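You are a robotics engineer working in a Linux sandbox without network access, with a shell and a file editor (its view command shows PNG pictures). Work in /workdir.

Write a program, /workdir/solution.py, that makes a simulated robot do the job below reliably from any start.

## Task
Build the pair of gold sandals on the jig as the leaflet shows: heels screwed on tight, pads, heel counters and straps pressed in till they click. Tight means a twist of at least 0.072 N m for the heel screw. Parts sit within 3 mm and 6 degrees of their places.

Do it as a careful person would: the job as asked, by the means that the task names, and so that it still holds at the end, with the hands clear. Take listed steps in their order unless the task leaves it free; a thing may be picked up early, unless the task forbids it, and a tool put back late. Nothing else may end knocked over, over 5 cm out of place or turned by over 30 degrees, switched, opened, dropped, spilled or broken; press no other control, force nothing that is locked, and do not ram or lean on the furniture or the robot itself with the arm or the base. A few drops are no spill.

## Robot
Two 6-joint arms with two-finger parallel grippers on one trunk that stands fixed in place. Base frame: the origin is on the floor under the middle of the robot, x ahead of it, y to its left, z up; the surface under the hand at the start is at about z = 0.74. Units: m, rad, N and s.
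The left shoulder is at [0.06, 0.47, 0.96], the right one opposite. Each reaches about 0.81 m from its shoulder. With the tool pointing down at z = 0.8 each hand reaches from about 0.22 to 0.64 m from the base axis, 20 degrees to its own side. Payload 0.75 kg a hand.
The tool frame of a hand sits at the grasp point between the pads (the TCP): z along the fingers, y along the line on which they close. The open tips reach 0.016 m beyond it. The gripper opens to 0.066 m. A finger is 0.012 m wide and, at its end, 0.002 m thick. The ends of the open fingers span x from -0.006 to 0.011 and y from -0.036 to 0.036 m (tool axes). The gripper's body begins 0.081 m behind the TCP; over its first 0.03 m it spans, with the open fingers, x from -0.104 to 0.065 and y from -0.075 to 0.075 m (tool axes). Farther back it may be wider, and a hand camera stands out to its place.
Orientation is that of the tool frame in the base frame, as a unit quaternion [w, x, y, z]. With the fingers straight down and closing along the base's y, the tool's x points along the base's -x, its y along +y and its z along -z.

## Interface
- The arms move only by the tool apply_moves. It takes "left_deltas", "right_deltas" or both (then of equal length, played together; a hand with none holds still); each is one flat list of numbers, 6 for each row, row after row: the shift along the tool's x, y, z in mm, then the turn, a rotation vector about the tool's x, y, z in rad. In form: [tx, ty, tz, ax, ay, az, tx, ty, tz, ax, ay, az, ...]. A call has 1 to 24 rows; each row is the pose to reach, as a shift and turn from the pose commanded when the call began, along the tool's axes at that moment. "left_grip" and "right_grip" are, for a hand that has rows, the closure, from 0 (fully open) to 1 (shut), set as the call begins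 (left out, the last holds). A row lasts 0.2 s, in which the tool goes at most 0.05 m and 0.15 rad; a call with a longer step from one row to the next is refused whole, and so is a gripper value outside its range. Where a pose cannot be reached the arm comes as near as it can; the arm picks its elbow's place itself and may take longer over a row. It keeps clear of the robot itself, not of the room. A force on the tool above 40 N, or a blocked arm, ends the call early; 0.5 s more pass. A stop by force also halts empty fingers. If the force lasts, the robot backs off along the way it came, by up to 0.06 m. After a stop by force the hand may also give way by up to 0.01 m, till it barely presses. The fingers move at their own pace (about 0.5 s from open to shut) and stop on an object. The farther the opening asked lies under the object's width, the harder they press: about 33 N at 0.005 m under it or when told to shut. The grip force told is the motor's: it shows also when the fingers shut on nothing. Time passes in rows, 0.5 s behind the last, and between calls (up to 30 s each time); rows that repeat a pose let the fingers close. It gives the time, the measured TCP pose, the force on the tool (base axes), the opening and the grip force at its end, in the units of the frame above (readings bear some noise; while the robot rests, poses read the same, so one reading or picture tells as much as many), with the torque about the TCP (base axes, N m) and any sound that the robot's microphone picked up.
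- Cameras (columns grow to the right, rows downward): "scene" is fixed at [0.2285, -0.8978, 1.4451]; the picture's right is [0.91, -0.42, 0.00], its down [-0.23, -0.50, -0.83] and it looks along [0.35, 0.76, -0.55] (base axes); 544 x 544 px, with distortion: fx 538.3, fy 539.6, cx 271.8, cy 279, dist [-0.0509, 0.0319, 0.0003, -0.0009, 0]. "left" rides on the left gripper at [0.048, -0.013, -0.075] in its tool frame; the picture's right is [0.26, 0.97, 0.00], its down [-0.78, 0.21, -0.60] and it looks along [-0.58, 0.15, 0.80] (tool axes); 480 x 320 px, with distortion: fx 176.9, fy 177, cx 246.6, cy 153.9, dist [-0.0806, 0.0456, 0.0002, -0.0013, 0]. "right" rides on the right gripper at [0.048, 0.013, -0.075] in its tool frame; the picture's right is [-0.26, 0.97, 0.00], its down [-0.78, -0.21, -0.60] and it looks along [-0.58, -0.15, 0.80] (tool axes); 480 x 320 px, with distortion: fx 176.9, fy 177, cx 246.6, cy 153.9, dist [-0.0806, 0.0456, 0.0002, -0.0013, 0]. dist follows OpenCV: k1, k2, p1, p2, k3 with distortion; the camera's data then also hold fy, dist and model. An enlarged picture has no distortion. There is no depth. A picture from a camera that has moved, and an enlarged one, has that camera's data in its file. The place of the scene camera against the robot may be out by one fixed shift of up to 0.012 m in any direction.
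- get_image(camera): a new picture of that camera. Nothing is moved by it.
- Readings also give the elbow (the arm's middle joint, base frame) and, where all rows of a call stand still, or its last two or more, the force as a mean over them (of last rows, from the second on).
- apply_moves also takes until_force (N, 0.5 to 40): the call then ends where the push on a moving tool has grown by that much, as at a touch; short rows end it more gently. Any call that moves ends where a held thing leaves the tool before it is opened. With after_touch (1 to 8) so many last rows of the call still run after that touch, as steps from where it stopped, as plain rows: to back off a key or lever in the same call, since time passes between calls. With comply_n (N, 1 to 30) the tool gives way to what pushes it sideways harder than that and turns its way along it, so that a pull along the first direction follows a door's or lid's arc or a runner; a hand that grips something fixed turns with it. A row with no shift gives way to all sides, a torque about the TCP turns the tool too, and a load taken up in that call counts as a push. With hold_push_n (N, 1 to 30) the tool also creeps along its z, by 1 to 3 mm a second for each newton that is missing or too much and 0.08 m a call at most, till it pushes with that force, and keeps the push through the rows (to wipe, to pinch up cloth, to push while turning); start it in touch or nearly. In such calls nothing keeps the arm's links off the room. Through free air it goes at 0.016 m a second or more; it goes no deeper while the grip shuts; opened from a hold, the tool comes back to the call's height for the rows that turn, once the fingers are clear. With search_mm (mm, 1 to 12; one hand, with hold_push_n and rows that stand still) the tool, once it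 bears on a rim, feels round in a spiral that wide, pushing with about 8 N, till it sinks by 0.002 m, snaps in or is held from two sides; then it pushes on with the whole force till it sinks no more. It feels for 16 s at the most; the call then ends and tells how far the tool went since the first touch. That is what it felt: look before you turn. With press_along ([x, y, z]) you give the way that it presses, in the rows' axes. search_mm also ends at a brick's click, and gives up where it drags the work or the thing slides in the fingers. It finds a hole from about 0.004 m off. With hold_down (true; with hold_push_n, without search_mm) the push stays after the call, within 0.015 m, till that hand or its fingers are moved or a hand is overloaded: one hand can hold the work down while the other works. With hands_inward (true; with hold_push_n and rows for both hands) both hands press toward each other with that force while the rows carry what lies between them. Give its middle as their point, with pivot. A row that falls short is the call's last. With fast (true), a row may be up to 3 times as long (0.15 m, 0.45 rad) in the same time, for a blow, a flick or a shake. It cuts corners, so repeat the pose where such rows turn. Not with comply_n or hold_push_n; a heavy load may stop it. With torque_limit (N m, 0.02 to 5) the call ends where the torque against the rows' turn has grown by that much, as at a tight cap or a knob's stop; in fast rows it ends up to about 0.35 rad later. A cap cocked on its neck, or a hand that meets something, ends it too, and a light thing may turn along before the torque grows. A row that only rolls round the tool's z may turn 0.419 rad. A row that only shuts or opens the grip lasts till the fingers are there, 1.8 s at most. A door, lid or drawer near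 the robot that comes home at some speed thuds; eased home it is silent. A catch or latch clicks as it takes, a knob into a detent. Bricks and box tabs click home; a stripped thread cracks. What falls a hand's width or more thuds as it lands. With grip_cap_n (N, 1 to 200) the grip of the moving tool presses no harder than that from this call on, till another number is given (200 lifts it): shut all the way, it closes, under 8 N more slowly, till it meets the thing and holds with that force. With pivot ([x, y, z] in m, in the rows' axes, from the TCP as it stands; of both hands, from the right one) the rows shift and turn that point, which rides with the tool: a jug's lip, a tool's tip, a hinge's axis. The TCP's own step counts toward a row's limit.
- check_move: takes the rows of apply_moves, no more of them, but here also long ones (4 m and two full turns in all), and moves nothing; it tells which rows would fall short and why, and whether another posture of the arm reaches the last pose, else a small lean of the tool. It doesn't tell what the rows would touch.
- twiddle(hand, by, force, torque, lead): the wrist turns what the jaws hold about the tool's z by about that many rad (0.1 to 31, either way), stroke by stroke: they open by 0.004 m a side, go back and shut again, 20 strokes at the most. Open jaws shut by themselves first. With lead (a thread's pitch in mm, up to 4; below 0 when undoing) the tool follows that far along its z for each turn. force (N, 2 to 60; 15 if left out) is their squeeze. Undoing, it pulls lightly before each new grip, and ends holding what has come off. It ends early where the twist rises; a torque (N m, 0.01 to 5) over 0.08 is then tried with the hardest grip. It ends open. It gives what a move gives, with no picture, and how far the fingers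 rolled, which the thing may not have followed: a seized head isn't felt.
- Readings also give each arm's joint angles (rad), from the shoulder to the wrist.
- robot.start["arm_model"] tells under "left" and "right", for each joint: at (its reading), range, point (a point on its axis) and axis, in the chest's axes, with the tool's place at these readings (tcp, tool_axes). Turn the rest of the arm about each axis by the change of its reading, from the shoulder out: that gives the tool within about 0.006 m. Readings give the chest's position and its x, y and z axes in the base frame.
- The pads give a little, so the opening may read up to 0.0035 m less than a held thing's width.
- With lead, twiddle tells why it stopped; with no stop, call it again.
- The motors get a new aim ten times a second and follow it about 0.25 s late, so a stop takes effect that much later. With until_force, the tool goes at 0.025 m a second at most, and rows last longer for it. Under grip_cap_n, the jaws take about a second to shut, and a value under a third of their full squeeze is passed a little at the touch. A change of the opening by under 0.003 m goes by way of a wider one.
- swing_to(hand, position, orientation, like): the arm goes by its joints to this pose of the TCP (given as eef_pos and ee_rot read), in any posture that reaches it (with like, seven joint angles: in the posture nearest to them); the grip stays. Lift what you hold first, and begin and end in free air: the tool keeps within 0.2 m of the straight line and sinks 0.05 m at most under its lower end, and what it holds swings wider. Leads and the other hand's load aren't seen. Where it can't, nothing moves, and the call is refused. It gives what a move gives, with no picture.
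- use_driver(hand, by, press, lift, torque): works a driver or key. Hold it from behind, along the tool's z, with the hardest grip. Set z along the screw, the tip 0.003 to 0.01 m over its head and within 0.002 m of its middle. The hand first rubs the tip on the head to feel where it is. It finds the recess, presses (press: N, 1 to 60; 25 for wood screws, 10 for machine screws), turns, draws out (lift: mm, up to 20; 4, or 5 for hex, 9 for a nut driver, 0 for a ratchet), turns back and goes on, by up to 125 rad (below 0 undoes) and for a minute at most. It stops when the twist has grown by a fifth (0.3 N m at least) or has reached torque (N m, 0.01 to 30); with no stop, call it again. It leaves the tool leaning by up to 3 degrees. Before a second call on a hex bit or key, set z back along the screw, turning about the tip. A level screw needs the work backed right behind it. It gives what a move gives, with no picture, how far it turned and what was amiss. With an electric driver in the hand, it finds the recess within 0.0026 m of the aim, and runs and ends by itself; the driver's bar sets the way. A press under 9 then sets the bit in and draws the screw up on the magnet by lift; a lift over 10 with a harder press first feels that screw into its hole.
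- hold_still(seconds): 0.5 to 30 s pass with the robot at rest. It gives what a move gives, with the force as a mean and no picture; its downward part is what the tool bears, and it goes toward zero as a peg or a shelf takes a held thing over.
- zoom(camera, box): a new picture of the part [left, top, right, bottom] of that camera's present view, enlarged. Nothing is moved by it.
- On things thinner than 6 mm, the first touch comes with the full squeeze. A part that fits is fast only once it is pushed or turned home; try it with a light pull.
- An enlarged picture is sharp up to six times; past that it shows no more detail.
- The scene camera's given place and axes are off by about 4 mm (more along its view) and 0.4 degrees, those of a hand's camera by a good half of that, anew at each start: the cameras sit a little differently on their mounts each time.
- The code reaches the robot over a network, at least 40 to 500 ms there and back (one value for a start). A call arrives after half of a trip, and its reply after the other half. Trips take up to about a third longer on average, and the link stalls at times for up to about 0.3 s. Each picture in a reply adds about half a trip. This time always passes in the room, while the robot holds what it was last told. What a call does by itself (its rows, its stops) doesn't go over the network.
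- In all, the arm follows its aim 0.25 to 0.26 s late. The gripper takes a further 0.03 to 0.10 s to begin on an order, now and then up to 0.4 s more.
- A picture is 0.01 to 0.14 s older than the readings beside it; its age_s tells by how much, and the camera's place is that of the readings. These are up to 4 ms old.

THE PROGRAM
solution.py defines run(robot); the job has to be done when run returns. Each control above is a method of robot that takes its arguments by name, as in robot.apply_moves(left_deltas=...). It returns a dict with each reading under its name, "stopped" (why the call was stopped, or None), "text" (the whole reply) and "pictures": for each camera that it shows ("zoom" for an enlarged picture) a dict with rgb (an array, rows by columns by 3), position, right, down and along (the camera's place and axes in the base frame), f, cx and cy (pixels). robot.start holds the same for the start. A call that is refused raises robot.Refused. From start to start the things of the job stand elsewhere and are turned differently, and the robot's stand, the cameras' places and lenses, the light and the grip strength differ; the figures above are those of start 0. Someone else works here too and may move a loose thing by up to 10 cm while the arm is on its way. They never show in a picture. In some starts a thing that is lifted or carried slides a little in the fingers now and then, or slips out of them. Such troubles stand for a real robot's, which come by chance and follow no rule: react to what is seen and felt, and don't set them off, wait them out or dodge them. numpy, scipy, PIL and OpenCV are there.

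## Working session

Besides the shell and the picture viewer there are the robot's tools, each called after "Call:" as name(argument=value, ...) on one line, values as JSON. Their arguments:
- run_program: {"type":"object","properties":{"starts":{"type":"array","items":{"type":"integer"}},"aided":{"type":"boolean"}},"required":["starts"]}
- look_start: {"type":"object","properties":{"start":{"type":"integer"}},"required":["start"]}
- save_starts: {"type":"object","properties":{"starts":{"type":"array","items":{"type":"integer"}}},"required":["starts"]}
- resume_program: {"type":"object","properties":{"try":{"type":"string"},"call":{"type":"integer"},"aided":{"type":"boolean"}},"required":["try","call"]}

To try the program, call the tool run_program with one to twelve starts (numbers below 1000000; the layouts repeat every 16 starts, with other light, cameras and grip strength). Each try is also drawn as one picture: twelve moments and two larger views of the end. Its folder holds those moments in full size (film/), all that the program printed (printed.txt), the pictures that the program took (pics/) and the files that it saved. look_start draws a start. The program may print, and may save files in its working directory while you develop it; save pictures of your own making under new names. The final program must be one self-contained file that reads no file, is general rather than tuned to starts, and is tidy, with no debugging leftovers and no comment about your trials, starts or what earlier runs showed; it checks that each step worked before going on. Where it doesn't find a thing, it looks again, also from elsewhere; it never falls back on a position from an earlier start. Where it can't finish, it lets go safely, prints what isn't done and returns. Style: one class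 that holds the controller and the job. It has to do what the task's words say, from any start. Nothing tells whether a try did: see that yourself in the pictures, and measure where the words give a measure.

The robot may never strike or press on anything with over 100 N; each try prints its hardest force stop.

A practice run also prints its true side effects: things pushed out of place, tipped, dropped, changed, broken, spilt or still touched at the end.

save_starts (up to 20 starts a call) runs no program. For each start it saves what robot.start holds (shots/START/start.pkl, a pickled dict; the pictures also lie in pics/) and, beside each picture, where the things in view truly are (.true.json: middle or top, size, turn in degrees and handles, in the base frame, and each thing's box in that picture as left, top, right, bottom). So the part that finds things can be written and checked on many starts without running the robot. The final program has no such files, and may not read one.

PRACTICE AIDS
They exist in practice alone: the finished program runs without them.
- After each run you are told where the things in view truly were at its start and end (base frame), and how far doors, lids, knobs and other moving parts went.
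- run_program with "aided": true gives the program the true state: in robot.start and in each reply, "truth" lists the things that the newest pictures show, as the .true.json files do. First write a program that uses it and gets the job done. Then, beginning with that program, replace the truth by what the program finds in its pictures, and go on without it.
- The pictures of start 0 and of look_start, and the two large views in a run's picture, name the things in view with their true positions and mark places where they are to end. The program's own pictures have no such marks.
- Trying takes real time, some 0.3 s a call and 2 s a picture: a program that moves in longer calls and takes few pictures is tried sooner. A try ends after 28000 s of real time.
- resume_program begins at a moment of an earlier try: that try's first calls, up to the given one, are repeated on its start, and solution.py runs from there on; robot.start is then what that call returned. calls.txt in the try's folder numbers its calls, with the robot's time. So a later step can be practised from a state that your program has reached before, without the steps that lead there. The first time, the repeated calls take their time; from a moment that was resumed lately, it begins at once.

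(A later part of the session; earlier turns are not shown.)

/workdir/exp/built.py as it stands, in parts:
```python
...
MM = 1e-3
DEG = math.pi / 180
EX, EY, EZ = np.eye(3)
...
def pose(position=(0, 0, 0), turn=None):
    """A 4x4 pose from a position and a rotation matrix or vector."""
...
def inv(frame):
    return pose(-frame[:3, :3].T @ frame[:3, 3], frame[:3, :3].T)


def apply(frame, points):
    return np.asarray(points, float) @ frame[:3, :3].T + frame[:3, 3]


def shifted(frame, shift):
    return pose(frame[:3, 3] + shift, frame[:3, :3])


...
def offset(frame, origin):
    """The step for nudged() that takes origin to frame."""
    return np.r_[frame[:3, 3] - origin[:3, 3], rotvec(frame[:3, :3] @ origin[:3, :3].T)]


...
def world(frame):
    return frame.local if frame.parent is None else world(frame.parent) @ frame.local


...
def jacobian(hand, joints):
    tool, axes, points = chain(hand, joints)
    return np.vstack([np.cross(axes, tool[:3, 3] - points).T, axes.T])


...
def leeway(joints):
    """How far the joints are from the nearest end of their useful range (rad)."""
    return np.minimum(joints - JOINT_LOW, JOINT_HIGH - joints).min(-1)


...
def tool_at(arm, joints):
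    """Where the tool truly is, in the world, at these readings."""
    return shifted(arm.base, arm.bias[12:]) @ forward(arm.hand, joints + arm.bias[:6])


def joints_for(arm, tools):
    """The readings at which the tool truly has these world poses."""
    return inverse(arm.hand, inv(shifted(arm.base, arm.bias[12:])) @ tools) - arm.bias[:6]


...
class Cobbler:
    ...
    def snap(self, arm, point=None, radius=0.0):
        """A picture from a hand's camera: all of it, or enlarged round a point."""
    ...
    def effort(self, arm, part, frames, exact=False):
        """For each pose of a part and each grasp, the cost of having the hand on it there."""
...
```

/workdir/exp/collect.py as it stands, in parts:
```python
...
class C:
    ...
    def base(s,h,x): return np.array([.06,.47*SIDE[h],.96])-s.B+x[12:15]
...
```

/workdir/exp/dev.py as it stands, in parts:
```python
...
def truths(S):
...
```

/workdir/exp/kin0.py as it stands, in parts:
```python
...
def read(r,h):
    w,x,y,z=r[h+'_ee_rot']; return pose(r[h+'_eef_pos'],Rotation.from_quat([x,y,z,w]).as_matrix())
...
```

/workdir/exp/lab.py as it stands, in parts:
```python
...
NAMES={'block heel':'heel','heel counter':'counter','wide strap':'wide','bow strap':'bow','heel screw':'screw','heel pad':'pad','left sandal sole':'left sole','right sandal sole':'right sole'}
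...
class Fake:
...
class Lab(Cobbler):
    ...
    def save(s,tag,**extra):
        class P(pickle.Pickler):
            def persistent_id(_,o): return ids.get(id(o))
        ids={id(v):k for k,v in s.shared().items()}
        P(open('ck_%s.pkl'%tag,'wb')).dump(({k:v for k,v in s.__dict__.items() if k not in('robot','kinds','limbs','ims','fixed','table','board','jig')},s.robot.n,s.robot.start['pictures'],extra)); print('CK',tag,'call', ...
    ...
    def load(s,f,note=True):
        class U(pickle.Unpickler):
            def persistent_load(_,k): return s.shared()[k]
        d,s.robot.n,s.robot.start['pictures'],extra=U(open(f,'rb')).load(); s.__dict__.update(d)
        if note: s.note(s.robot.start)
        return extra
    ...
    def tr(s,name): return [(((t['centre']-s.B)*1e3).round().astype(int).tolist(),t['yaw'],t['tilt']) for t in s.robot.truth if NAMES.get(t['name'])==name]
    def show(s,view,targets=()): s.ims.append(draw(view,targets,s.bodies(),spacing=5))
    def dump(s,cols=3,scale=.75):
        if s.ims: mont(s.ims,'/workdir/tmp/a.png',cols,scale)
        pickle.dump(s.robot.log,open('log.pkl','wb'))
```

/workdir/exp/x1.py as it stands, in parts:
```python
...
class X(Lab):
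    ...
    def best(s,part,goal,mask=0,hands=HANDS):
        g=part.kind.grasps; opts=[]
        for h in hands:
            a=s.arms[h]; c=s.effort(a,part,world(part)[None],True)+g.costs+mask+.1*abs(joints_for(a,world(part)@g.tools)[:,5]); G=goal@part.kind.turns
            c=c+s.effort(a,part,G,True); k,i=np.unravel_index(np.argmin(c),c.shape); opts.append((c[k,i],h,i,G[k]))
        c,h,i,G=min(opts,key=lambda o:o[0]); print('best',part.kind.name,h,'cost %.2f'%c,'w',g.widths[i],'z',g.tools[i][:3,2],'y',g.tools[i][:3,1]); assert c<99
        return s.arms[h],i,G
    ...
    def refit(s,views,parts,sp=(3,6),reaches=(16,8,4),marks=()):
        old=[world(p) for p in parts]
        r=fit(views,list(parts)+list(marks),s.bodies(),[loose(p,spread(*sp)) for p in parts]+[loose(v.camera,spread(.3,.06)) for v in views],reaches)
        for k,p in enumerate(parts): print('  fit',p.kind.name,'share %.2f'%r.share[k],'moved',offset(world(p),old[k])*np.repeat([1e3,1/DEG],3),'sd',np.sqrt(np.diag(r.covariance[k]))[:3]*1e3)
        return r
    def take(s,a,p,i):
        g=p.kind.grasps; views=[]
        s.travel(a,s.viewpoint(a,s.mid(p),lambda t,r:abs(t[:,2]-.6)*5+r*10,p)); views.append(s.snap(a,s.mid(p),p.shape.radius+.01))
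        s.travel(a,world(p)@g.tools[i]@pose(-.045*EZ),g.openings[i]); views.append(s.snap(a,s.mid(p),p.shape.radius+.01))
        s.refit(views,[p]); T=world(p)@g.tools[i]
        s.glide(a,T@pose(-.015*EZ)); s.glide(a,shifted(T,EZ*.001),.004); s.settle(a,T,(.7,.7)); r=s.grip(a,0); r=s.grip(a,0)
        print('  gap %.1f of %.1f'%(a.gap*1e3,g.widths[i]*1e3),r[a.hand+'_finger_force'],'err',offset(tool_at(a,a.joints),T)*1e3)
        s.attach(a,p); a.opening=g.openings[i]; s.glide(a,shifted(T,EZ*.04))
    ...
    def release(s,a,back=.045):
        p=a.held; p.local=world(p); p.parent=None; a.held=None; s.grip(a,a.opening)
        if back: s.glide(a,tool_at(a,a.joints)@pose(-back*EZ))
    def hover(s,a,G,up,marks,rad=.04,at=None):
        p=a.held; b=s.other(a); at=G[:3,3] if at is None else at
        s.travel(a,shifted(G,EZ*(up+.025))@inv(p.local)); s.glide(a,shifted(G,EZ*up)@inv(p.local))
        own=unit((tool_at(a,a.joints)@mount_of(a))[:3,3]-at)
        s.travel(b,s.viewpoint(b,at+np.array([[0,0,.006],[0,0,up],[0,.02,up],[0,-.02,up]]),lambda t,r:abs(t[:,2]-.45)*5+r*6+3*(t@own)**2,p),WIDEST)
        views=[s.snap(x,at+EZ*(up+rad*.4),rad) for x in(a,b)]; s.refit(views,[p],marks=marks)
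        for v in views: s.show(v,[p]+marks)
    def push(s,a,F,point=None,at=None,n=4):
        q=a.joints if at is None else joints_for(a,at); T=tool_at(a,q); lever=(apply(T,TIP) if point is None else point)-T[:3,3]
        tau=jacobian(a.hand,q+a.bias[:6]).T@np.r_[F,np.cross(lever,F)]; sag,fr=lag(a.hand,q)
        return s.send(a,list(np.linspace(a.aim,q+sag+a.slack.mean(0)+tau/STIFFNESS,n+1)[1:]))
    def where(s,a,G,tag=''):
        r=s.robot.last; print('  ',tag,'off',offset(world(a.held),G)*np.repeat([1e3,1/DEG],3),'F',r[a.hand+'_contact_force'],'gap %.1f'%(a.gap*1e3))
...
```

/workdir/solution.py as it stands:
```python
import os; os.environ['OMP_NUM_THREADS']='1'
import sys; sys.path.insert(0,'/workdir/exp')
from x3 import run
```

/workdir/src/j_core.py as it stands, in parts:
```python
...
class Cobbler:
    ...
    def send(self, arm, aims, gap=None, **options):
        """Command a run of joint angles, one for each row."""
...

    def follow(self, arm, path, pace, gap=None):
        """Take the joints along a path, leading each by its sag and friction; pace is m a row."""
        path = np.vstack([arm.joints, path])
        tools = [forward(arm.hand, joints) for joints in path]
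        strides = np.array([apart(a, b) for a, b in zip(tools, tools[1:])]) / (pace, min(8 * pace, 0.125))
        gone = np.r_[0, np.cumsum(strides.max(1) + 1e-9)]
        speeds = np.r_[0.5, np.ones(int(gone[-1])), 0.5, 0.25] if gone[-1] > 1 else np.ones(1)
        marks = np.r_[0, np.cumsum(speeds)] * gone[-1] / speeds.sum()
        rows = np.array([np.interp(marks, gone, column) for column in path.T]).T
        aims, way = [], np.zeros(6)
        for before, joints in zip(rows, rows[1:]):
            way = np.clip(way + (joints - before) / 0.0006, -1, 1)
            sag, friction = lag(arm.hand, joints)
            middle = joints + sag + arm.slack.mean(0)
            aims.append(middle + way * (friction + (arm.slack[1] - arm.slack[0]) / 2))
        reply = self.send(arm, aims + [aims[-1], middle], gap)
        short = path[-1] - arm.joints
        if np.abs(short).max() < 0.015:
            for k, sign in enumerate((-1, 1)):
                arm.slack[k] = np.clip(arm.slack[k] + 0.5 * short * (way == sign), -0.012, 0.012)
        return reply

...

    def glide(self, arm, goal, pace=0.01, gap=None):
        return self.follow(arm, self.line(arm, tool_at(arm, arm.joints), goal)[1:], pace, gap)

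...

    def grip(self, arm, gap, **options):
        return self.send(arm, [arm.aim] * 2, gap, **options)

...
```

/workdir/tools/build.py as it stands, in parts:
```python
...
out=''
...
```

```bash
cd /workdir; cat exp/dev.py exp/lab.py exp/x1.py exp/x2.py exp/x3.py exp/lg.py tools/build.py
```

```text
import sys,pickle,time; sys.path[:0]=['/workdir/src','/workdir/tools']
from d_vision import *
from mont import mont
np.set_printoptions(precision=2,suppress=True,linewidth=200)
def fat(p):
    p=dict(p); p['rgb']=cv2.imdecode(p['png'],1); return p
def slim(p):
    p=dict(p); p['png']=cv2.imencode('.png',p.pop('rgb'))[1]; return p
def campose(p):
    R=np.array([p['right'],p['down'],p['along']]).T; u,_,vt=np.linalg.svd(R); return pose(p['position'],u@vt)
def draw(view,targets,bodies,scale=1,spacing=3):
    im=cv2.resize(view.rgb[...,::-1],None,fx=scale,fy=scale,interpolation=cv2.INTER_CUBIC)
    for b in targets:
        t=outline(view,b,bodies,spacing)
        if not len(t.points): continue
        find_edges(t,4); s=edge_errors(t,.8).sure
        for p,k in zip(t.pixels,s):
            cv2.circle(im,tuple(int(round(v*16)) for v in (p+.5)*scale-.5),10,(255,0,0) if k>.4 else (0,0,255),-1,cv2.LINE_AA,4)
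    return im
def shapefit(groups,params,builders,reaches,prior=3.,fixed=(),verbose=True):
    """groups: list of (views,targets,bodies,free); builders: list of (fn(params)->pieces, [bodies])"""
    keys=[(k,i) for k in params if k not in fixed for i in range(np.size(params[k]))]
    for k in params: params[k]=np.array(params[k],float)
    p0={k:v.copy() for k,v in params.items()}
    pts=lambda fn:np.vstack([p.points for p in fn(params)])
    free=[]
    for g in groups:
        for f in g[3]:
            if not among(f,free): free.append(f)
    idx={id(f.frame):k for k,f in enumerate(free)}
    n=len(keys); size=n+6*len(free)
    for reach in reaches:
        D={}
        for fn,bs in builders:
            m=mesh(*fn(params)); base=m.points; d=np.zeros(base.shape+(n,),np.float32)
            for j,(k,i) in enumerate(keys):
                params[k].flat[i]+=.01; d[...,j]=(pts(fn)-base)/.01; params[k].flat[i]-=.01
            for b in bs: b.shape=m; D[id(b)]=d
        traces=[outline(v,b,g[2],4) for g in groups for v in g[0] for b in g[1]]
        traces=[find_edges(t,reach) for t in traces if len(t.points)]
        for blur in np.geomspace(reach/2,max(reach/7,.6),4):
            N=np.zeros((size,size)); r=np.zeros(size); ss=sw=sn=0
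            for j,(k,i) in enumerate(keys): N[j,j]=prior**-2; r[j]=(p0[k].flat[i]-params[k].flat[i])/prior**2
            for k,f in enumerate(free):
                b=slice(n+6*k,n+6*k+6); N[b,b]=f.information; r[b]=f.information@offset(f.about,f.frame.local)
            for t in traces:
                s=edge_errors(t,blur); cols=[];rows=[]
                if id(t.body) in D:
                    a,b=t.body.shape.ends[t.edge].T; d=D[id(t.body)]
                    pl=s.pull@world(t.body)[:3,:3]; rows.append(np.einsum('ni,nij->nj',pl*(1-t.along[:,None]),d[a])+np.einsum('ni,nij->nj',pl*t.along[:,None],d[b])); cols+=list(range(n))
                sg={}
                for fr in lineage(t.body): sg[id(fr)]=[fr,1]
                for fr in lineage(t.view.camera): sg.setdefault(id(fr),[fr,0])[1]-=1
                for i,(fr,g) in sg.items():
                    if g and i in idx: rows.append(g*levers(fr,s.points,s.pull)); cols+=list(range(n+6*idx[i],n+6*idx[i]+6))
                if not rows: continue
                A=np.hstack(rows); w=.5*s.sure*t.trust/s.spread**2
                N[np.ix_(cols,cols)]+=A.T@(A*w[:,None]); r[cols]+=A.T@(w*s.error); ss+=np.sum(s.sure*s.error**2); sw+=s.sure.sum(); sn+=len(w)
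            x=np.linalg.solve(N,r)
            for j,(k,i) in enumerate(keys): params[k].flat[i]+=x[j]
            for k,f in enumerate(free): f.frame.local=nudged(f.frame.local,x[n+6*k:n+6*k+6])
            for t in traces:
                if id(t.body) in D:
                    a,b=t.body.shape.ends[t.edge].T; d=D[id(t.body)]@x[:n]; t.points=t.points+d[a]*(1-t.along[:,None])+d[b]*t.along[:,None]
        if verbose: print('reach',reach,'rms %.3f sure %.3f n %d'%(np.sqrt(ss/sw),sw/sn,sn))
    for fn,bs in builders:
        m=mesh(*fn(params))
        for b in bs: b.shape=m
    return traces
def showp(P):
    for k,v in P.items(): print(k,'=',np.round(v,2).tolist(),end='; ')
    print()
def plot(panels,out,w=1000,h=130):
    im=np.full((len(panels)*h,w,3),255,np.uint8); cols=[(255,0,0),(0,0,255),(0,150,0),(0,140,255),(200,0,200),(0,0,0)]
    for k,(name,ys) in enumerate(panels):
        lo=min(np.min(y) for y in ys); hi=max(np.max(y) for y in ys)+1e-9; cv2.line(im,(0,k*h),(w,k*h),(0,0,0))
        for y,c in zip(ys,cols):
            p=np.c_[60+np.arange(len(y))*(w-70)/len(y),k*h+h-6-(np.array(y)-lo)/(hi-lo)*(h-12)].astype(np.int32); cv2.polylines(im,[p],False,c,1,cv2.LINE_AA)
        for t,y in(('%.1f'%hi,14),(name,h//2),('%.1f'%lo,h-4)): cv2.putText(im,t,(2,k*h+y),0,.42,(0,0,0),1,cv2.LINE_AA)
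    cv2.imwrite(out,im)
import json,glob
def truths(S):
    out={}
    for f in glob.glob(f'/workdir/shots/*/pics/000_*.true.json'):
        if int(f.split('/')[3])%16!=S%16: continue
        for t in json.load(open(f))['things']:
            if 'centre' in t: out[(t['name'],)+tuple(np.round(t['centre'],2))]=t
    B=np.array([t for t in out.values() if 'board' in t['name']][0]['centre']); B[2]=.74
    return B,list(out.values())
import os; os.environ['OMP_NUM_THREADS']='1'
from dev import *
from built import *
import built
cv2.setNumThreads(1)
NAMES={'block heel':'heel','heel counter':'counter','wide strap':'wide','bow strap':'bow','heel screw':'screw','heel pad':'pad','left sandal sole':'left sole','right sandal sole':'right sole'}
class Spy:
    def __init__(s,robot): s.r=robot; s.start=robot.start; s.Refused=robot.Refused; s.n=0; s.log=[]
    def __getattr__(s,k):
        def f(**a):
            s.n+=1; r=getattr(s.r,k)(**a)
            if 'truth' in r: s.truth=r['truth']
            if k!='zoom':
                s.last=r; s.log.append((s.n,k,a,{x:y for x,y in r.items() if x not in('pictures','truth')}))
                odd=[l for l in r['text'].split('\n') if not l.startswith(('left','right','clock','chest'))]
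                if odd or r['stopped']: print('   #%d %s:'%(s.n,k),' | '.join(odd)[:330])
            return r
        return f
class Fake:
    Refused=ValueError
    def __init__(s,S): s.start=pickle.load(open(f'/workdir/shots/{S}/start.pkl','rb'))
class Lab(Cobbler):
    def __init__(s,robot):
        super().__init__(Spy(robot)); s.ims=[]
    def save(s,tag,**extra):
        class P(pickle.Pickler):
            def persistent_id(_,o): return ids.get(id(o))
        ids={id(v):k for k,v in s.shared().items()}
        P(open('ck_%s.pkl'%tag,'wb')).dump(({k:v for k,v in s.__dict__.items() if k not in('robot','kinds','limbs','ims','fixed','table','board','jig')},s.robot.n,s.robot.start['pictures'],extra)); print('CK',tag,'call',s.robot.n)
    def shared(s):
        d={}
        for n,k in s.kinds.items(): d['k'+n]=k; d['s'+n]=k.shape
        for i,b in enumerate(s.fixed): d['f%d'%i]=b
        for i,b in enumerate(s.limbs.fingers+[s.limbs.palm,s.limbs.lens,s.limbs.link]): d['l%d'%i]=b
        return d
    def load(s,f,note=True):
        class U(pickle.Unpickler):
            def persistent_load(_,k): return s.shared()[k]
        d,s.robot.n,s.robot.start['pictures'],extra=U(open(f,'rb')).load(); s.__dict__.update(d)
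        if note: s.note(s.robot.start)
        return extra
    def from_truth(s,S):
        B,T=truths(S); s.B=B
        for a in s.arms.values(): a.base=pose(shoulder_of(a.hand)-B)
        for t in T:
            if t['name'] in NAMES:
                n=NAMES[t['name']]; R=rot(EZ*(t['yaw']+90)*DEG)@rot(-EY*t['tilt']*DEG); F=pose(t['centre']-B-R@s.kinds[n].shape.middle,R)
                if 'sole' in n: F=pose((-.076,SIDE[n.split()[0]]*.18,.009))
                if n=='pad': F[2,3]=.0175
                s.add_part(n,F)
    def tr(s,name): return [(((t['centre']-s.B)*1e3).round().astype(int).tolist(),t['yaw'],t['tilt']) for t in s.robot.truth if NAMES.get(t['name'])==name]
    def show(s,view,targets=()): s.ims.append(draw(view,targets,s.bodies(),spacing=5))
    def dump(s,cols=3,scale=.75):
        if s.ims: mont(s.ims,'/workdir/tmp/a.png',cols,scale)
        pickle.dump(s.robot.log,open('log.pkl','wb'))
from lab import *
class X(Lab):
    def boot(s,S):
        s.from_truth(S)
        for a in s.arms.values(): s.survey(a)
        for a in s.arms.values(): s.swing(a,a.joints)
        for h in ('right','left'):
            a=s.arms[h]; k=SIDE[h]
            for y,az,el in((.3,3.14,1.2),(.15,k*2.2,1.),(.25,k*1.2,1.1),(.3,0,1.2),(.3,-k*1.5,1.1),(.0,k*2.,.6),(.05,k*2.6,1.2)):
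                d=np.r_[heading(az)[:2]*np.cos(el),np.sin(el)]
                s.travel(a,s.viewpoint(a,(0,k*y,.02),lambda t,r:-10*t@d+abs(r-.25)*20)); s.survey(a)
            print(h,len(a.sightings),a.bias*1e3,a.slack*1e3)
    def best(s,part,goal,mask=0,hands=HANDS):
        g=part.kind.grasps; opts=[]
        for h in hands:
            a=s.arms[h]; c=s.effort(a,part,world(part)[None],True)+g.costs+mask+.1*abs(joints_for(a,world(part)@g.tools)[:,5]); G=goal@part.kind.turns
            c=c+s.effort(a,part,G,True); k,i=np.unravel_index(np.argmin(c),c.shape); opts.append((c[k,i],h,i,G[k]))
        c,h,i,G=min(opts,key=lambda o:o[0]); print('best',part.kind.name,h,'cost %.2f'%c,'w',g.widths[i],'z',g.tools[i][:3,2],'y',g.tools[i][:3,1]); assert c<99
        return s.arms[h],i,G
    def mid(s,p): return apply(world(p),p.shape.middle)
    def refit(s,views,parts,sp=(3,6),reaches=(16,8,4),marks=()):
        old=[world(p) for p in parts]
        r=fit(views,list(parts)+list(marks),s.bodies(),[loose(p,spread(*sp)) for p in parts]+[loose(v.camera,spread(.3,.06)) for v in views],reaches)
        for k,p in enumerate(parts): print('  fit',p.kind.name,'share %.2f'%r.share[k],'moved',offset(world(p),old[k])*np.repeat([1e3,1/DEG],3),'sd',np.sqrt(np.diag(r.covariance[k]))[:3]*1e3)
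        return r
    def take(s,a,p,i):
        g=p.kind.grasps; views=[]
        s.travel(a,s.viewpoint(a,s.mid(p),lambda t,r:abs(t[:,2]-.6)*5+r*10,p)); views.append(s.snap(a,s.mid(p),p.shape.radius+.01))
        s.travel(a,world(p)@g.tools[i]@pose(-.045*EZ),g.openings[i]); views.append(s.snap(a,s.mid(p),p.shape.radius+.01))
        s.refit(views,[p]); T=world(p)@g.tools[i]
        s.glide(a,T@pose(-.015*EZ)); s.glide(a,shifted(T,EZ*.001),.004); s.settle(a,T,(.7,.7)); r=s.grip(a,0); r=s.grip(a,0)
        print('  gap %.1f of %.1f'%(a.gap*1e3,g.widths[i]*1e3),r[a.hand+'_finger_force'],'err',offset(tool_at(a,a.joints),T)*1e3)
        s.attach(a,p); a.opening=g.openings[i]; s.glide(a,shifted(T,EZ*.04))
    def attach(s,a,p): T=tool_at(a,a.joints); p.local=inv(T)@world(p); p.parent=node(T); a.held=p
    def release(s,a,back=.045):
        p=a.held; p.local=world(p); p.parent=None; a.held=None; s.grip(a,a.opening)
        if back: s.glide(a,tool_at(a,a.joints)@pose(-back*EZ))
    def hover(s,a,G,up,marks,rad=.04,at=None):
        p=a.held; b=s.other(a); at=G[:3,3] if at is None else at
        s.travel(a,shifted(G,EZ*(up+.025))@inv(p.local)); s.glide(a,shifted(G,EZ*up)@inv(p.local))
        own=unit((tool_at(a,a.joints)@mount_of(a))[:3,3]-at)
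        s.travel(b,s.viewpoint(b,at+np.array([[0,0,.006],[0,0,up],[0,.02,up],[0,-.02,up]]),lambda t,r:abs(t[:,2]-.45)*5+r*6+3*(t@own)**2,p),WIDEST)
        views=[s.snap(x,at+EZ*(up+rad*.4),rad) for x in(a,b)]; s.refit(views,[p],marks=marks)
        for v in views: s.show(v,[p]+marks)
    def push(s,a,F,point=None,at=None,n=4):
        q=a.joints if at is None else joints_for(a,at); T=tool_at(a,q); lever=(apply(T,TIP) if point is None else point)-T[:3,3]
        tau=jacobian(a.hand,q+a.bias[:6]).T@np.r_[F,np.cross(lever,F)]; sag,fr=lag(a.hand,q)
        return s.send(a,list(np.linspace(a.aim,q+sag+a.slack.mean(0)+tau/STIFFNESS,n+1)[1:]))
    def where(s,a,G,tag=''):
        r=s.robot.last; print('  ',tag,'off',offset(world(a.held),G)*np.repeat([1e3,1/DEG],3),'F',r[a.hand+'_contact_force'],'gap %.1f'%(a.gap*1e3))
    def find(s,n,k=0): return sorted([p for p in s.parts if p.kind.name==n and not p.fitted],key=lambda p:-world(p)[1,3])[k]
def run(robot):
    s=X(robot)
    try:
        s.boot(6); s.save('boot')
        for side in(1,):
            p=s.find('heel',1); a,i,G=s.best(p,pose((-.076,.055*side,.017))); s.take(a,p,i); s.hover(a,G,.014,[s.jig],.05); s.save('heel')
            n=s.robot.n; print(s.settle(a,shifted(G,EZ*.0075)@inv(p.local),(.4,.7),[p.local[:3,3]],12),s.robot.n-n); s.where(a,G)
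            s.glide(a,shifted(G,-EZ*.001)@inv(p.local),.003); s.where(a,G); s.push(a,-EZ*5); s.where(a,G); s.push(a,EZ*0); s.where(a,G)
            s.release(a); views=[s.snap(x,s.mid(p),.045) for x in s.arms.values()]; s.refit(views,[p],marks=[s.jig]); print(s.tr('heel'),offset(world(p),G)*1e3); p.fitted=True
            for v in views: s.show(v,[p])
        s.save('heeled')
    finally: s.dump()
from x1 import *
def run(robot):
    s=X(robot); s.load('/workdir/runs/010_start6/ck_heeled.pkl')
    try:
        heel=[p for p in s.parts if p.fitted][0]; H=world(heel)
        p=sole=s.find('left sole'); a,i,G=s.best(p,pose((*H[:2,3],.017))); s.take(a,p,i); s.hover(a,G,.014,[s.jig,heel],.06,apply(G,(.014,0,.04))); s.save('sole')
        pts=apply(p.local,[(.014,0,.045),(.146,0,0)])
        n=s.robot.n; print(s.settle(a,shifted(G,EZ*.007)@inv(p.local),(.5,.7),pts,12),s.robot.n-n); s.where(a,G)
        s.glide(a,shifted(G,-EZ*.001)@inv(p.local),.003); s.where(a,G); s.push(a,-EZ*5); s.where(a,G); s.push(a,EZ*0); s.where(a,G)
        s.release(a); views=[s.snap(x,apply(G,(.04,0,.04)),.08) for x in s.arms.values()]; s.refit(views,[p,heel],marks=[s.jig]); print(s.tr('left sole'),offset(world(p),G)*1e3); p.fitted=True
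        for v in views: s.show(v,[p])
        s.save('soled')
        p=s.find('screw',1); a,i,G=s.best(p,world(sole)@pose(EZ*.053),10*(1+p.kind.grasps.tools[:,2,2])); s.take(a,p,i); s.hover(a,G,.02,[sole],.025); s.save('screw',G=G)
        pts=apply(p.local,[(0,0,-.015)])
        n=s.robot.n; print(s.settle(a,shifted(G,EZ*.0165)@inv(p.local),(.4,.7),pts,12),s.robot.n-n); s.where(a,G)
        for z in(12,8,4,0): s.glide(a,shifted(G,EZ*z*MM)@inv(p.local),.003); s.where(a,G)
        s.push(a,-EZ*4); s.where(a,G); s.push(a,EZ*0); s.where(a,G); s.save('screwin',G=G)
    finally: s.dump()
from x1 import *
def run(robot):
    s=X(robot); np.set_printoptions(precision=2)
    for step,n,still,opt in((1,1,0,{}),(1,5,0,{}),(3,1,0,{}),(3,6,0,{}),(8,1,0,{}),(8,8,0,{}),(8,1,7,{}),(3,1,0,dict(until_force=20))):
        for h in HANDS: s.swing(s.arms[h],joints_for(s.arms[h],pose((.4,.15*SIDE[h],1.02),DOWN)))
        d=[v for k in range(8) for v in(0,0,5*k+5,0,0,0)]; robot.apply_moves(left_deltas=d,right_deltas=d); P=[]
        for i in range(12):
            d=[v for k in range(n+still) for v in(0,0,step*min(k+1,n)/n,0,0,0)]; r=robot.apply_moves(left_deltas=d,right_deltas=d,**opt)
            P.append([rot(EZ*SIDE[h]*.755)@r[h+'_eef_pos']*1e3+EZ*step*i for h in HANDS])
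        P=np.reshape(P,(-1,6))[1:]; print(step,n,still,opt,'sd',P.std(0),'diff',np.diff(P,axis=0).std(0),(P[:,0]-P[:,0].mean()).round(1))
from dev import *
log=pickle.load(open(glob.glob(f'/workdir/runs/{sys.argv[1]}*/log.pkl')[0],'rb')); a,b=map(int,sys.argv[2:4])
for n,k,arg,r in log:
    if a<=n<=b:
        h=arg.get('hand') or ('left' if 'left_deltas' in arg else 'right'); d=np.reshape(arg.get(h+'_deltas',[0]*6),(-1,6))
        print(n,k[:5],h[0],r['clock'],len(d),d[-1],np.delete(r[h+'_joint angles'],2),r[h+'_eef_pos'],r[h+'_finger_gap'])
if len(sys.argv)>4: print([r['text'] for n,k,arg,r in log if n==int(sys.argv[4])][0])
import glob,sys
out=''
for f in sorted(glob.glob('/workdir/src/[a-z]_*.py')):
    t=''.join(l for l in open(f) if '# DEV' not in l)
    body=t.strip('\n')
    out+=('' if not out else '\n\n' if body.startswith('    ') else '\n\n\n')+body
open('/workdir/exp/built.py','w').write(out+'\n')
if len(sys.argv)>1:
    open('/workdir/solution.py','w').write(out+'\n' if sys.argv[1]=='final' else "import os; os.environ['OMP_NUM_THREADS']='1'\nimport sys; sys.path.insert(0,'/workdir/exp')\nfrom %s import run\n"%sys.argv[1])
```

View /workdir/start0/pics/000_scene.png

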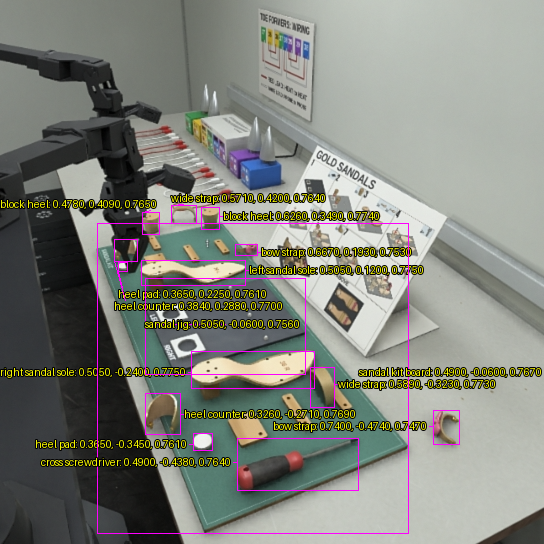

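```bash
cd /workdir/exp; python - <<'E'
from lab import *
for S in range(16):
    B,T=truths(S); o=[]
    for t in sorted(T,key=lambda t:t['name']):
        n=NAMES.get(t['name'])
        if n and 'sole' not in n and n!='pad':
            c=(np.array(t['centre'])-B)*1e3; o.append('%s(%d,%d,%d y%d t%d)'%(n[:2],*c,t['yaw'],t['tilt']))
    print(S,' '.join(o))
E
ls /workdir/tmp | head -50
```

```text
0 he(136,409,34 y47 t0) he(-12,469,25 y120 t0) bo(177,253,13 y-148 t80) bo(250,-414,7 y43 t75) co(-105,348,30 y166 t11) co(-163,-211,29 y138 t9) wi(80,480,24 y160 t0) wi(98,-263,33 y-94 t0)
1 he(277,362,25 y-102 t0) he(245,267,25 y-169 t0) bo(-156,177,16 y-65 t75) bo(96,-317,30 y-168 t6) co(124,307,34 y-74 t2) co(-24,-263,34 y-114 t2) sc(-164,53,18 y-159 t0) wi(-117,346,33 y129 t0) wi(39,-285,35 y-90 t0)
2 he(79,333,34 y74 t0) he(235,346,25 y104 t0) bo(-37,432,18 y65 t85) bo(120,-264,29 y-15 t0) co(3,335,30 y-120 t11) co(238,-332,20 y83 t89) sc(-59,520,9 y172 t0) sc(166,268,18 y-5 t0) wi(159,461,24 y-121 t0) wi(-16,-280,33 y106 t0)
3 he(148,496,25 y118 t0) he(67,511,25 y-5 t0) bo(-170,219,15 y141 t75) bo(135,-262,29 y92 t0) co(-96,358,30 y-127 t11) co(-156,-194,30 y-169 t10) sc(33,462,9 y12 t0) sc(80,418,18 y-36 t0) wi(120,258,33 y159 t0) wi(211,-312,24 y139 t0)
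4 he(69,464,25 y-74 t0) he(83,283,34 y-39 t0) bo(-151,227,29 y-107 t0) bo(81,-308,29 y-96 t0) co(-109,447,24 y120 t24) co(-54,-306,35 y123 t0) sc(-144,131,18 y-4 t0) wi(221,305,24 y-150 t0) wi(158,-362,33 y-91 t0)
5 he(94,471,25 y98 t0) he(-109,347,34 y-65 t0) bo(-92,442,20 y29 t0) bo(120,-285,31 y-90 t0) co(147,272,30 y-90 t11) co(227,-280,20 y62 t89) sc(68,406,18 y-1 t0) sc(37,397,18 y-132 t0) wi(218,379,24 y-158 t0) wi(7,-297,33 y64 t0)
6 he(-50,464,25 y-179 t0) he(92,506,25 y-64 t0) bo(120,339,29 y127 t0) bo(-43,-335,29 y-178 t0) co(174,505,20 y-173 t89) co(191,-311,21 y153 t90) sc(-124,342,18 y-14 t0) sc(5,309,18 y162 t0) wi(-28,375,33 y53 t0) wi(54,-297,33 y158 t0)
7 he(275,317,25 y-155 t0) he(-45,530,25 y56 t0) bo(-94,343,29 y157 t0) bo(47,-307,30 y57 t2) co(208,274,21 y-109 t11) co(-147,-207,30 y88 t11) wi(-112,401,33 y-157 t0) wi(195,-331,11 y-103 t89)
8 he(19,389,34 y80 t0) he(224,254,21 y141 t81) bo(-78,396,29 y49 t0) bo(171,-391,13 y-178 t72) co(60,272,34 y-36 t2) co(-155,-369,30 y-113 t11) sc(-194,159,9 y-47 t0) wi(207,413,8 y-126 t83) wi(59,-306,34 y5 t1)
9 he(149,478,20 y179 t82) he(242,277,25 y72 t0) bo(91,461,20 y86 t0) bo(168,-305,13 y11 t72) co(-81,500,20 y-147 t89) co(142,-358,30 y-94 t11) sc(-140,216,18 y115 t0) sc(-158,386,18 y28 t0) wi(98,270,20 y-61 t89) wi(39,-285,35 y-90 t0)
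10 he(247,287,25 y-137 t0) he(47,466,25 y-25 t0) bo(201,383,7 y93 t75) bo(230,-361,7 y47 t75) co(-46,448,20 y41 t89) co(-49,-285,35 y-90 t0) sc(-7,302,18 y-37 t0) wi(158,412,13 y93 t86) wi(38,-312,33 y-158 t0)
11 he(-78,504,25 y-4 t0) he(227,303,21 y45 t81) bo(-167,326,15 y91 t71) bo(203,-290,20 y-54 t0) co(-101,374,30 y-60 t11) co(-25,-292,35 y-86 t0) sc(-81,241,18 y-120 t0) sc(-188,173,9 y-92 t0) wi(161,461,24 y-80 t0) wi(137,-278,33 y-79 t0)
12 he(-82,483,25 y-102 t0) he(1,464,20 y-157 t81) bo(204,322,20 y166 t0) bo(157,-272,16 y-23 t75) co(-104,349,30 y150 t11) co(13,-296,30 y105 t11) sc(61,496,3 y-16 t80) wi(64,280,33 y-88 t0) wi(181,-369,15 y-20 t77)
13 he(237,351,25 y48 t0) he(201,488,25 y-146 t0) bo(195,271,20 y-111 t0) bo(192,-318,20 y-110 t0) co(9,371,30 y114 t12) co(-49,-285,35 y-90 t0) sc(-55,237,18 y52 t0) sc(-150,335,18 y-150 t0) wi(-81,477,24 y-139 t0) wi(39,-285,35 y-90 t0)
14 he(83,278,34 y41 t0) he(134,463,25 y-49 t0) bo(-95,365,29 y-78 t0) bo(198,-339,7 y173 t75) co(21,462,20 y93 t89) co(-147,-189,30 y116 t10) wi(-179,217,14 y55 t94) wi(44,-297,33 y-6 t0)
15 he(-74,378,34 y-45 t0) he(-29,494,25 y-163 t0) bo(80,251,29 y5 t0) bo(106,-314,30 y1 t2) co(74,359,30 y103 t11) co(-50,-285,35 y-90 t0) sc(-152,61,18 y131 t0) wi(136,470,24 y161 t0) wi(2,-270,17 y82 t83)
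a.png
b.png
block heel.pkl
block_heel.png
board.pkl
board3.pkl
bow strap.pkl
bow_strap.png
c.png
cams.pkl
d.png
heel counter.pkl
heel pad.pkl
heel screw.pkl
heel_counter.png
heel_pad.png
heel_screw.png
o.txt
o1.txt
wide strap.pkl
wide_strap.png
```

```bash
cd /workdir; python - <<'E'
s=open('src/j_core.py').read()
s=s.replace('''    def grip(self, arm, gap, **options):''','''    def nudge(self, arm, step, point, gap=None):
        """Move the command by a small shift, and a turn about a point of the tool (world axes)."""
        lever = tool_at(arm, arm.joints)[:3, :3] @ point
        twist = np.array([step[:3] - np.cross(step[3:], lever), step[3:]]) @ arm.base[:3, :3]
        change = np.linalg.solve(jacobian(arm.hand, arm.joints + arm.bias[:6]), twist.ravel())
        return self.send(arm, [arm.aim + change], gap)

    def miss(self, arm, goal, point):
        """The step that would take a point of the tool, and its axes, to their goal."""
        return offset(goal @ pose(point), tool_at(arm, arm.joints) @ pose(point))

    def grip(self, arm, gap, **options):''')
open('src/j_core.py','w').write(s)
s=open('exp/x1.py').read()
s=s.replace("    def find(s,n","""    def creep(s,a,T,pt,upto=0,step=1.2,gain=.6,most=25,quiet=False):
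        stall=0; out=[]
        for k in range(most):
            m=s.miss(a,T,pt); out.append('(%.1f %.1f %.1f|%.0f)'%(*(-m[:3]*1e3),s.robot.last[a.hand+'_contact_force'][2] if hasattr(s.robot,'last') else 0))
            if -m[2]<upto*MM or stall>3.5*MM: break
            d=np.clip(m*gain,-np.repeat([.001,.008],3),np.repeat([.001,.008],3)); d[2]=-step*MM
            s.nudge(a,d,pt); stall=max(stall+step*MM-(s.miss(a,T,pt)[2]-m[2]),0)
        if not quiet: print('  creep',' '.join(out),'rot',m[3:]/DEG)
    def find(s,n""")
open('exp/x1.py','w').write(s)
E
cat > exp/x2.py <<'E'
from x1 import *
def run(robot):
    s=X(robot); s.load('/workdir/runs/012_start6/ck_sole.pkl')
    try:
        heel=[p for p in s.parts if p.fitted][0]; H=world(heel); a=s.arms['left']; p=sole=a.held
        print('heel',offset(H,pose((-.076,.055,.017)))*np.repeat([1e3,1/DEG],3))
        G=pose((*(apply(H,(.014,0,.045))[:2]-(.014,0)),.017)); pt=apply(p.local,(.014,0,.045)); T=G@inv(p.local)
        s.creep(a,T,pt,-.5); s.where(a,G); s.push(a,EZ*0); s.where(a,G)
        s.release(a); views=[s.snap(x,apply(G,(.04,0,.04)),.08) for x in s.arms.values()]; s.refit(views,[p,heel],marks=[s.jig]); print(s.tr('left sole'),offset(world(p),G)*1e3); p.fitted=True
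        for v in views: s.show(v,[p])
        s.save('soled')
        p=s.find('screw',1); a,i,G=s.best(p,world(sole)@pose(EZ*.053),10*(1+p.kind.grasps.tools[:,2,2])); s.take(a,p,i); s.hover(a,G,.025,[sole],.025); s.save('screw',G=G)
        pt=apply(p.local,(0,0,-.015)); T=G@inv(p.local)
        s.creep(a,T,pt,-.5); s.where(a,G); s.save('screwin',G=G)
        for x in s.arms.values(): s.show(s.snap(x,G[:3,3],.02),[p])
    finally: s.dump()
E
python tools/build.py x2
```

```text
(no output)
```

Call:
resume_program(try="012_start6", call=75, aided=true)

```text
start 6: the program crashed; ended at 141 s after 0 calls; force stops 0; side effects: sd sole left is still touched; picture: runs/016_start6/film.png
truly, at the start (base frame, m): block heel middle [0.339, 0.504, 0.765], turned -179.0 degrees; left sandal sole middle [0.405, 0.22, 0.775], turned -90.0 degrees; block heel middle [0.483, 0.546, 0.765], turned -64.0 degrees; right sandal sole middle [0.405, -0.14, 0.775], turned -90.0 degrees; heel screw middle [0.266, 0.382, 0.758], turned -14.0 degrees; heel pad middle [0.265, 0.325, 0.761], turned -90.0 degrees; heel counter middle [0.565, 0.545, 0.76], turned -173.0 degrees; wide strap middle [0.362, 0.415, 0.773], turned 53.0 degrees; bow strap middle [0.51, 0.379, 0.769], turned 127.0 degrees; heel screw middle [0.395, 0.349, 0.758], turned 162.0 degrees; heel pad middle [0.265, -0.245, 0.761], turned -90.0 degrees; heel counter middle [0.582, -0.271, 0.761], turned 153.0 degrees; wide strap middle [0.445, -0.257, 0.773], turned 158.0 degrees; bow strap middle [0.347, -0.296, 0.769], turned -178.0 degrees; sandal jig middle [0.405, 0.04, 0.756], turned -90.0 degrees; sandal kit board middle [0.39, 0.04, 0.767], turned -90.0 degrees
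truly, at the end (base frame, m): block heel middle [0.312, 0.095, 0.782], turned -90.0 degrees; left sandal sole middle [0.404, 0.096, 0.798], turned -91.0 degrees; block heel middle [0.483, 0.546, 0.765], turned -64.0 degrees; right sandal sole middle [0.405, -0.14, 0.775], turned -90.0 degrees; heel screw middle [0.266, 0.382, 0.758], turned -14.0 degrees; heel pad middle [0.265, 0.325, 0.761], turned -90.0 degrees; heel counter middle [0.565, 0.545, 0.76], turned -173.0 degrees; wide strap middle [0.362, 0.415, 0.773], turned 53.0 degrees; bow strap middle [0.51, 0.379, 0.769], turned 127.0 degrees; heel screw middle [0.395, 0.349, 0.758], turned 162.0 degrees; heel counter middle [0.582, -0.271, 0.761], turned 153.0 degrees; wide strap middle [0.445, -0.257, 0.773], turned 158.0 degrees; bow strap middle [0.347, -0.296, 0.769], turned -178.0 degrees; sandal jig middle [0.405, 0.04, 0.756], turned -90.0 degrees; sandal kit board middle [0.39, 0.04, 0.767], turned -90.0 degrees; sandal leaflet middle [0.708, 0.114, 0.873], turned -79.0 degrees
heel [-0.83  0.22  0.09  0.04  0.01 -0.13]
Traceback (most recent call last):
  File "/workdir/exp/x2.py", line 8, in run
    s.creep(a,T,pt,-.5); s.where(a,G); s.push(a,EZ*0); s.where(a,G)
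    ~~~~~~~^^^^^^^^^^^^
  File "/workdir/exp/x1.py", line 54, in creep
    m=s.miss(a,T,pt); out.append('(%.1f %.1f %.1f|%.0f)'%(*(-m[:3]*1e3),s.robot.last[a.hand+'_contact_force'][2] if hasattr(s.robot,'last') else 0))
                                                                        ~~~~~~~~~~~~^^^^^^^^^^^^^^^^^^^^^^^^^
TypeError: 'function' object is not subscriptable
```

View /workdir/tmp/a.png

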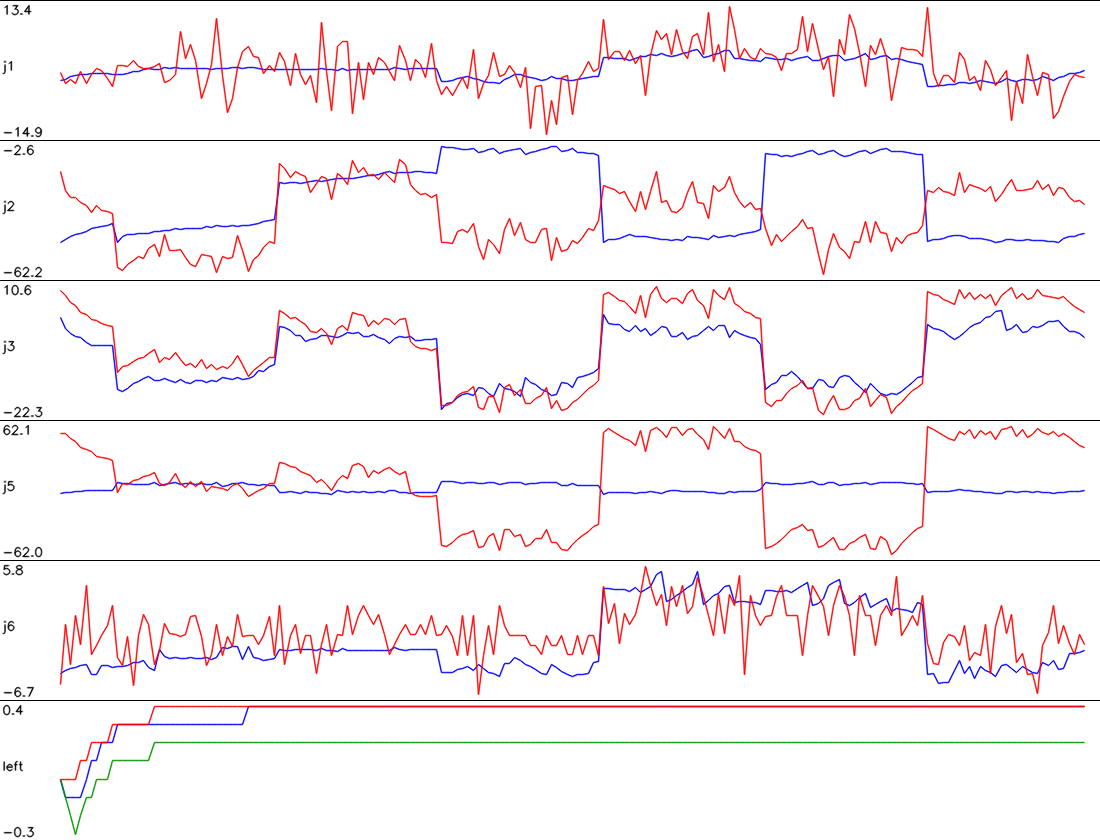

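```bash
cd /workdir; python - <<'E'
s=open('exp/lab.py').read()
s=s.replace("s.n=0; s.log=[]","s.n=0; s.log=[]; s.last=robot.start; s.truth=robot.start.get('truth',[])")
open('exp/lab.py','w').write(s)
s=open('src/j_core.py').read()
s=s.replace("def follow(self, arm, path, pace, gap=None):","def follow(self, arm, path, pace, gap=None, relax=True):")
s=s.replace("aims + [aims[-1], middle], gap)","aims + [aims[-1], middle] * relax, gap)")
s=s.replace("def glide(self, arm, goal, pace=0.01, gap=None):","def glide(self, arm, goal, pace=0.01, gap=None, relax=True):")
s=s.replace("goal)[1:], pace, gap)","goal)[1:], pace, gap, relax)")
open('src/j_core.py','w').write(s)
s=open('exp/x1.py').read()
s=s.replace("        stall=0; out=[]\n","        stall=0; out=[]; m=s.miss(a,T,pt); s.glide(a,shifted(T,EZ*(-m[2]-.002)),.0015,relax=False)\n")
open('exp/x1.py','w').write(s)
E
python tools/build.py x2
```

```text
(no output)
```

Call:
resume_program(try="012_start6", call=75, aided=true)

```text
start 6: the program crashed; ended at 159 s after 18 calls; force stops 0; side effects: none; picture: runs/017_start6/film.png
truly, at the start (base frame, m): block heel middle [0.339, 0.504, 0.765], turned -179.0 degrees; left sandal sole middle [0.405, 0.22, 0.775], turned -90.0 degrees; block heel middle [0.483, 0.546, 0.765], turned -64.0 degrees; right sandal sole middle [0.405, -0.14, 0.775], turned -90.0 degrees; heel screw middle [0.266, 0.382, 0.758], turned -14.0 degrees; heel pad middle [0.265, 0.325, 0.761], turned -90.0 degrees; heel counter middle [0.565, 0.545, 0.76], turned -173.0 degrees; wide strap middle [0.362, 0.415, 0.773], turned 53.0 degrees; bow strap middle [0.51, 0.379, 0.769], turned 127.0 degrees; heel screw middle [0.395, 0.349, 0.758], turned 162.0 degrees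; heel pad middle [0.265, -0.245, 0.761], turned -90.0 degrees; heel counter middle [0.582, -0.271, 0.761], turned 153.0 degrees; wide strap middle [0.445, -0.257, 0.773], turned 158.0 degrees; bow strap middle [0.347, -0.296, 0.769], turned -178.0 degrees; sandal jig middle [0.405, 0.04, 0.756], turned -90.0 degrees; sandal kit board middle [0.39, 0.04, 0.767], turned -90.0 degrees
truly, at the end (base frame, m): block heel middle [0.312, 0.095, 0.782], turned -91.0 degrees; left sandal sole middle [0.405, 0.094, 0.783], turned -90.0 degrees; block heel middle [0.483, 0.546, 0.765], turned -64.0 degrees; right sandal sole middle [0.405, -0.14, 0.775], turned -90.0 degrees; heel screw middle [0.266, 0.382, 0.758], turned -14.0 degrees; heel pad middle [0.265, 0.325, 0.761], turned -90.0 degrees; heel counter middle [0.565, 0.545, 0.76], turned -173.0 degrees; wide strap middle [0.362, 0.415, 0.773], turned 53.0 degrees; bow strap middle [0.51, 0.379, 0.769], turned 127.0 degrees; heel screw middle [0.395, 0.349, 0.758], turned 162.0 degrees; heel counter middle [0.582, -0.272, 0.761], turned 153.0 degrees; wide strap middle [0.445, -0.257, 0.773], turned 158.0 degrees; bow strap middle [0.347, -0.296, 0.769], turned -178.0 degrees; sandal jig middle [0.405, 0.04, 0.756], turned -90.0 degrees; sandal kit board middle [0.39, 0.04, 0.767], turned -90.0 degrees; sandal leaflet middle [0.708, 0.114, 0.873], turned -79.0 degrees
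heel [-0.83  0.22  0.09  0.04  0.01 -0.13]
  creep (-0.6 -0.2 10.9|2) (-0.0 -0.8 9.3|1) (0.1 -1.0 9.3|2) (0.3 -1.2 8.8|1) (2.1 -1.8 7.2|1) (1.0 -1.8 6.1|1) (-0.4 -0.2 4.3|-1) (-0.4 -0.1 4.1|1) (-0.7 0.2 2.6|1) (-0.7 0.3 2.4|2) (0.2 -0.2 1.9|2) (0.2 -0.3 0.4|3) (0.2 -0.3 0.2|2) rot [0.16 0.09 0.2 ]
    off [ 0.25 -0.36  0.13 -0.16 -0.09 -0.2 ] F [0.2, -1.4, 2.3] gap 51.9
    off [ 0.5  -0.62 -0.09 -0.12 -0.2  -0.03] F [0.8, 0.1, -1.8] gap 51.9
  fit left sole share 0.95 moved [ 0.04  0.43  0.27  0.51  0.13 -0.26] sd [0.1  0.17 0.11]
  fit heel share 0.89 moved [ 0.29 -1.29 -0.28 -2.51  0.03 -1.34] sd [0.29 1.61 1.88]
[([15, 54, 43], -90.0, 0)] [ 0.54 -0.18  0.18  6.79 -1.21 -5.12]
CK soled call 93
best screw left cost inf w 0.009000000000000001 z [ 0. -1.  0.] y [1. 0. 0.]
Traceback (most recent call last):
  File "/workdir/exp/x2.py", line 12, in run
    p=s.find('screw',1); a,i,G=s.best(p,world(sole)@pose(EZ*.053),10*(1+p.kind.grasps.tools[:,2,2])); s.take(a,p,i); s.hover(a,G,.025,[sole],.025); s.save('screw',G=G)
                               ~~~~~~^^^^^^^^^^^^^^^^^^^^^^^^^^^^^^^^^^^^^^^^^^^^^^^^^^^^^^^^^^^^^^^
  File "/workdir/exp/x1.py", line 18, in best
    c,h,i,G=min(opts,key=lambda o:o[0]); print('best',part.kind.name,h,'cost %.2f'%c,'w',g.widths[i],'z',g.tools[i][:3,2],'y',g.tools[i][:3,1]); assert c<99
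                                                                                                                                                        ^^^^
AssertionError
```

View /workdir/tmp/a.png

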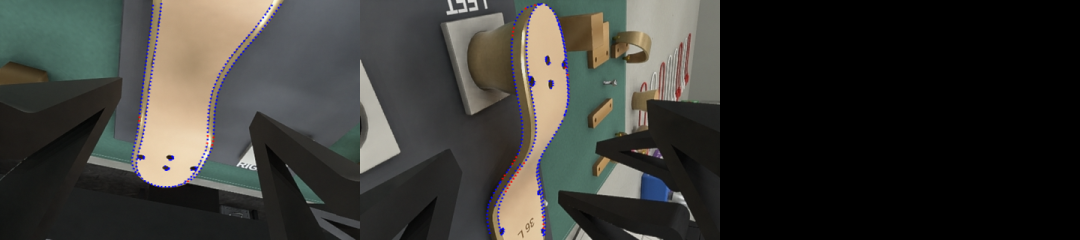

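```bash
cd /workdir/exp; python - <<'E'
from x1 import *
s=X(Fake(6)); s.load('/workdir/runs/017_start6/ck_soled.pkl',False)
sole=[p for p in s.parts if p.fitted and 'sole' in p.kind.name][0]
for k in (0,1):
  p=s.find('screw',k); g=p.kind.grasps; G=world(sole)@pose(EZ*.053)
  print(world(p)[:3,3],len(g.tools),np.unique(np.round(np.arccos(-g.tools[:,2,2])/DEG)))
  for h in HANDS:
    a=s.arms[h]; print(h,s.effort(a,p,world(p)[None],True).min(),s.effort(a,p,world(p)[None]).min(),s.effort(a,p,G@p.kind.turns,True).min(),s.effort(a,p,G@p.kind.turns).min(), leeway(joints_for(a,G@g.tools)).max())
E
```

```text
[-0.12  0.34  0.02] 768 [  0.  11.  23.  34.  45.  56.  68.  79.  90. 101. 112. 124. 135. 146. 157. 169. 180.]
left 0.030842513754983453 0.030842513754983453 inf 3.807640952934638e-05 0.6428546500529351
right inf inf inf 0.12748038559117286 0.39076187636987925
[0.01 0.31 0.02] 768 [  0.  11.  23.  34.  45.  56.  68.  79.  90. 101. 112. 124. 135. 146. 157. 169. 180.]
left 1.5999646052480722e-12 1.5999646052480722e-12 inf 3.807640952934638e-05 0.6428546500529351
right inf inf inf 0.12748038559117286 0.39076187636987925
```

```bash
cd /workdir; cat > exp/x2.py <<'E'
from x1 import *
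def run(robot):
    s=X(robot); s.load('/workdir/runs/017_start6/ck_soled.pkl')
    try:
        sole=[p for p in s.parts if p.fitted and 'sole' in p.kind.name][0]
        p=s.find('screw',1); a,i,G=s.best(p,world(sole)@pose(EZ*.058),10*(1+p.kind.grasps.tools[:,2,2])); G=shifted(G,-EZ*.005); s.take(a,p,i); s.hover(a,G,.026,[sole],.03); s.save('screw',G=G)
        pt=apply(p.local,(0,0,-.015)); T=G@inv(p.local); print(p.local)
        s.creep(a,T,pt,-.5); s.where(a,G); s.push(a,EZ*0); s.where(a,G); s.save('screwin',G=G)
        for x in s.arms.values(): s.show(s.snap(x,G[:3,3],.02),[p])
    finally: s.dump(2,1)
E
python tools/build.py x2
```

```text
(no output)
```

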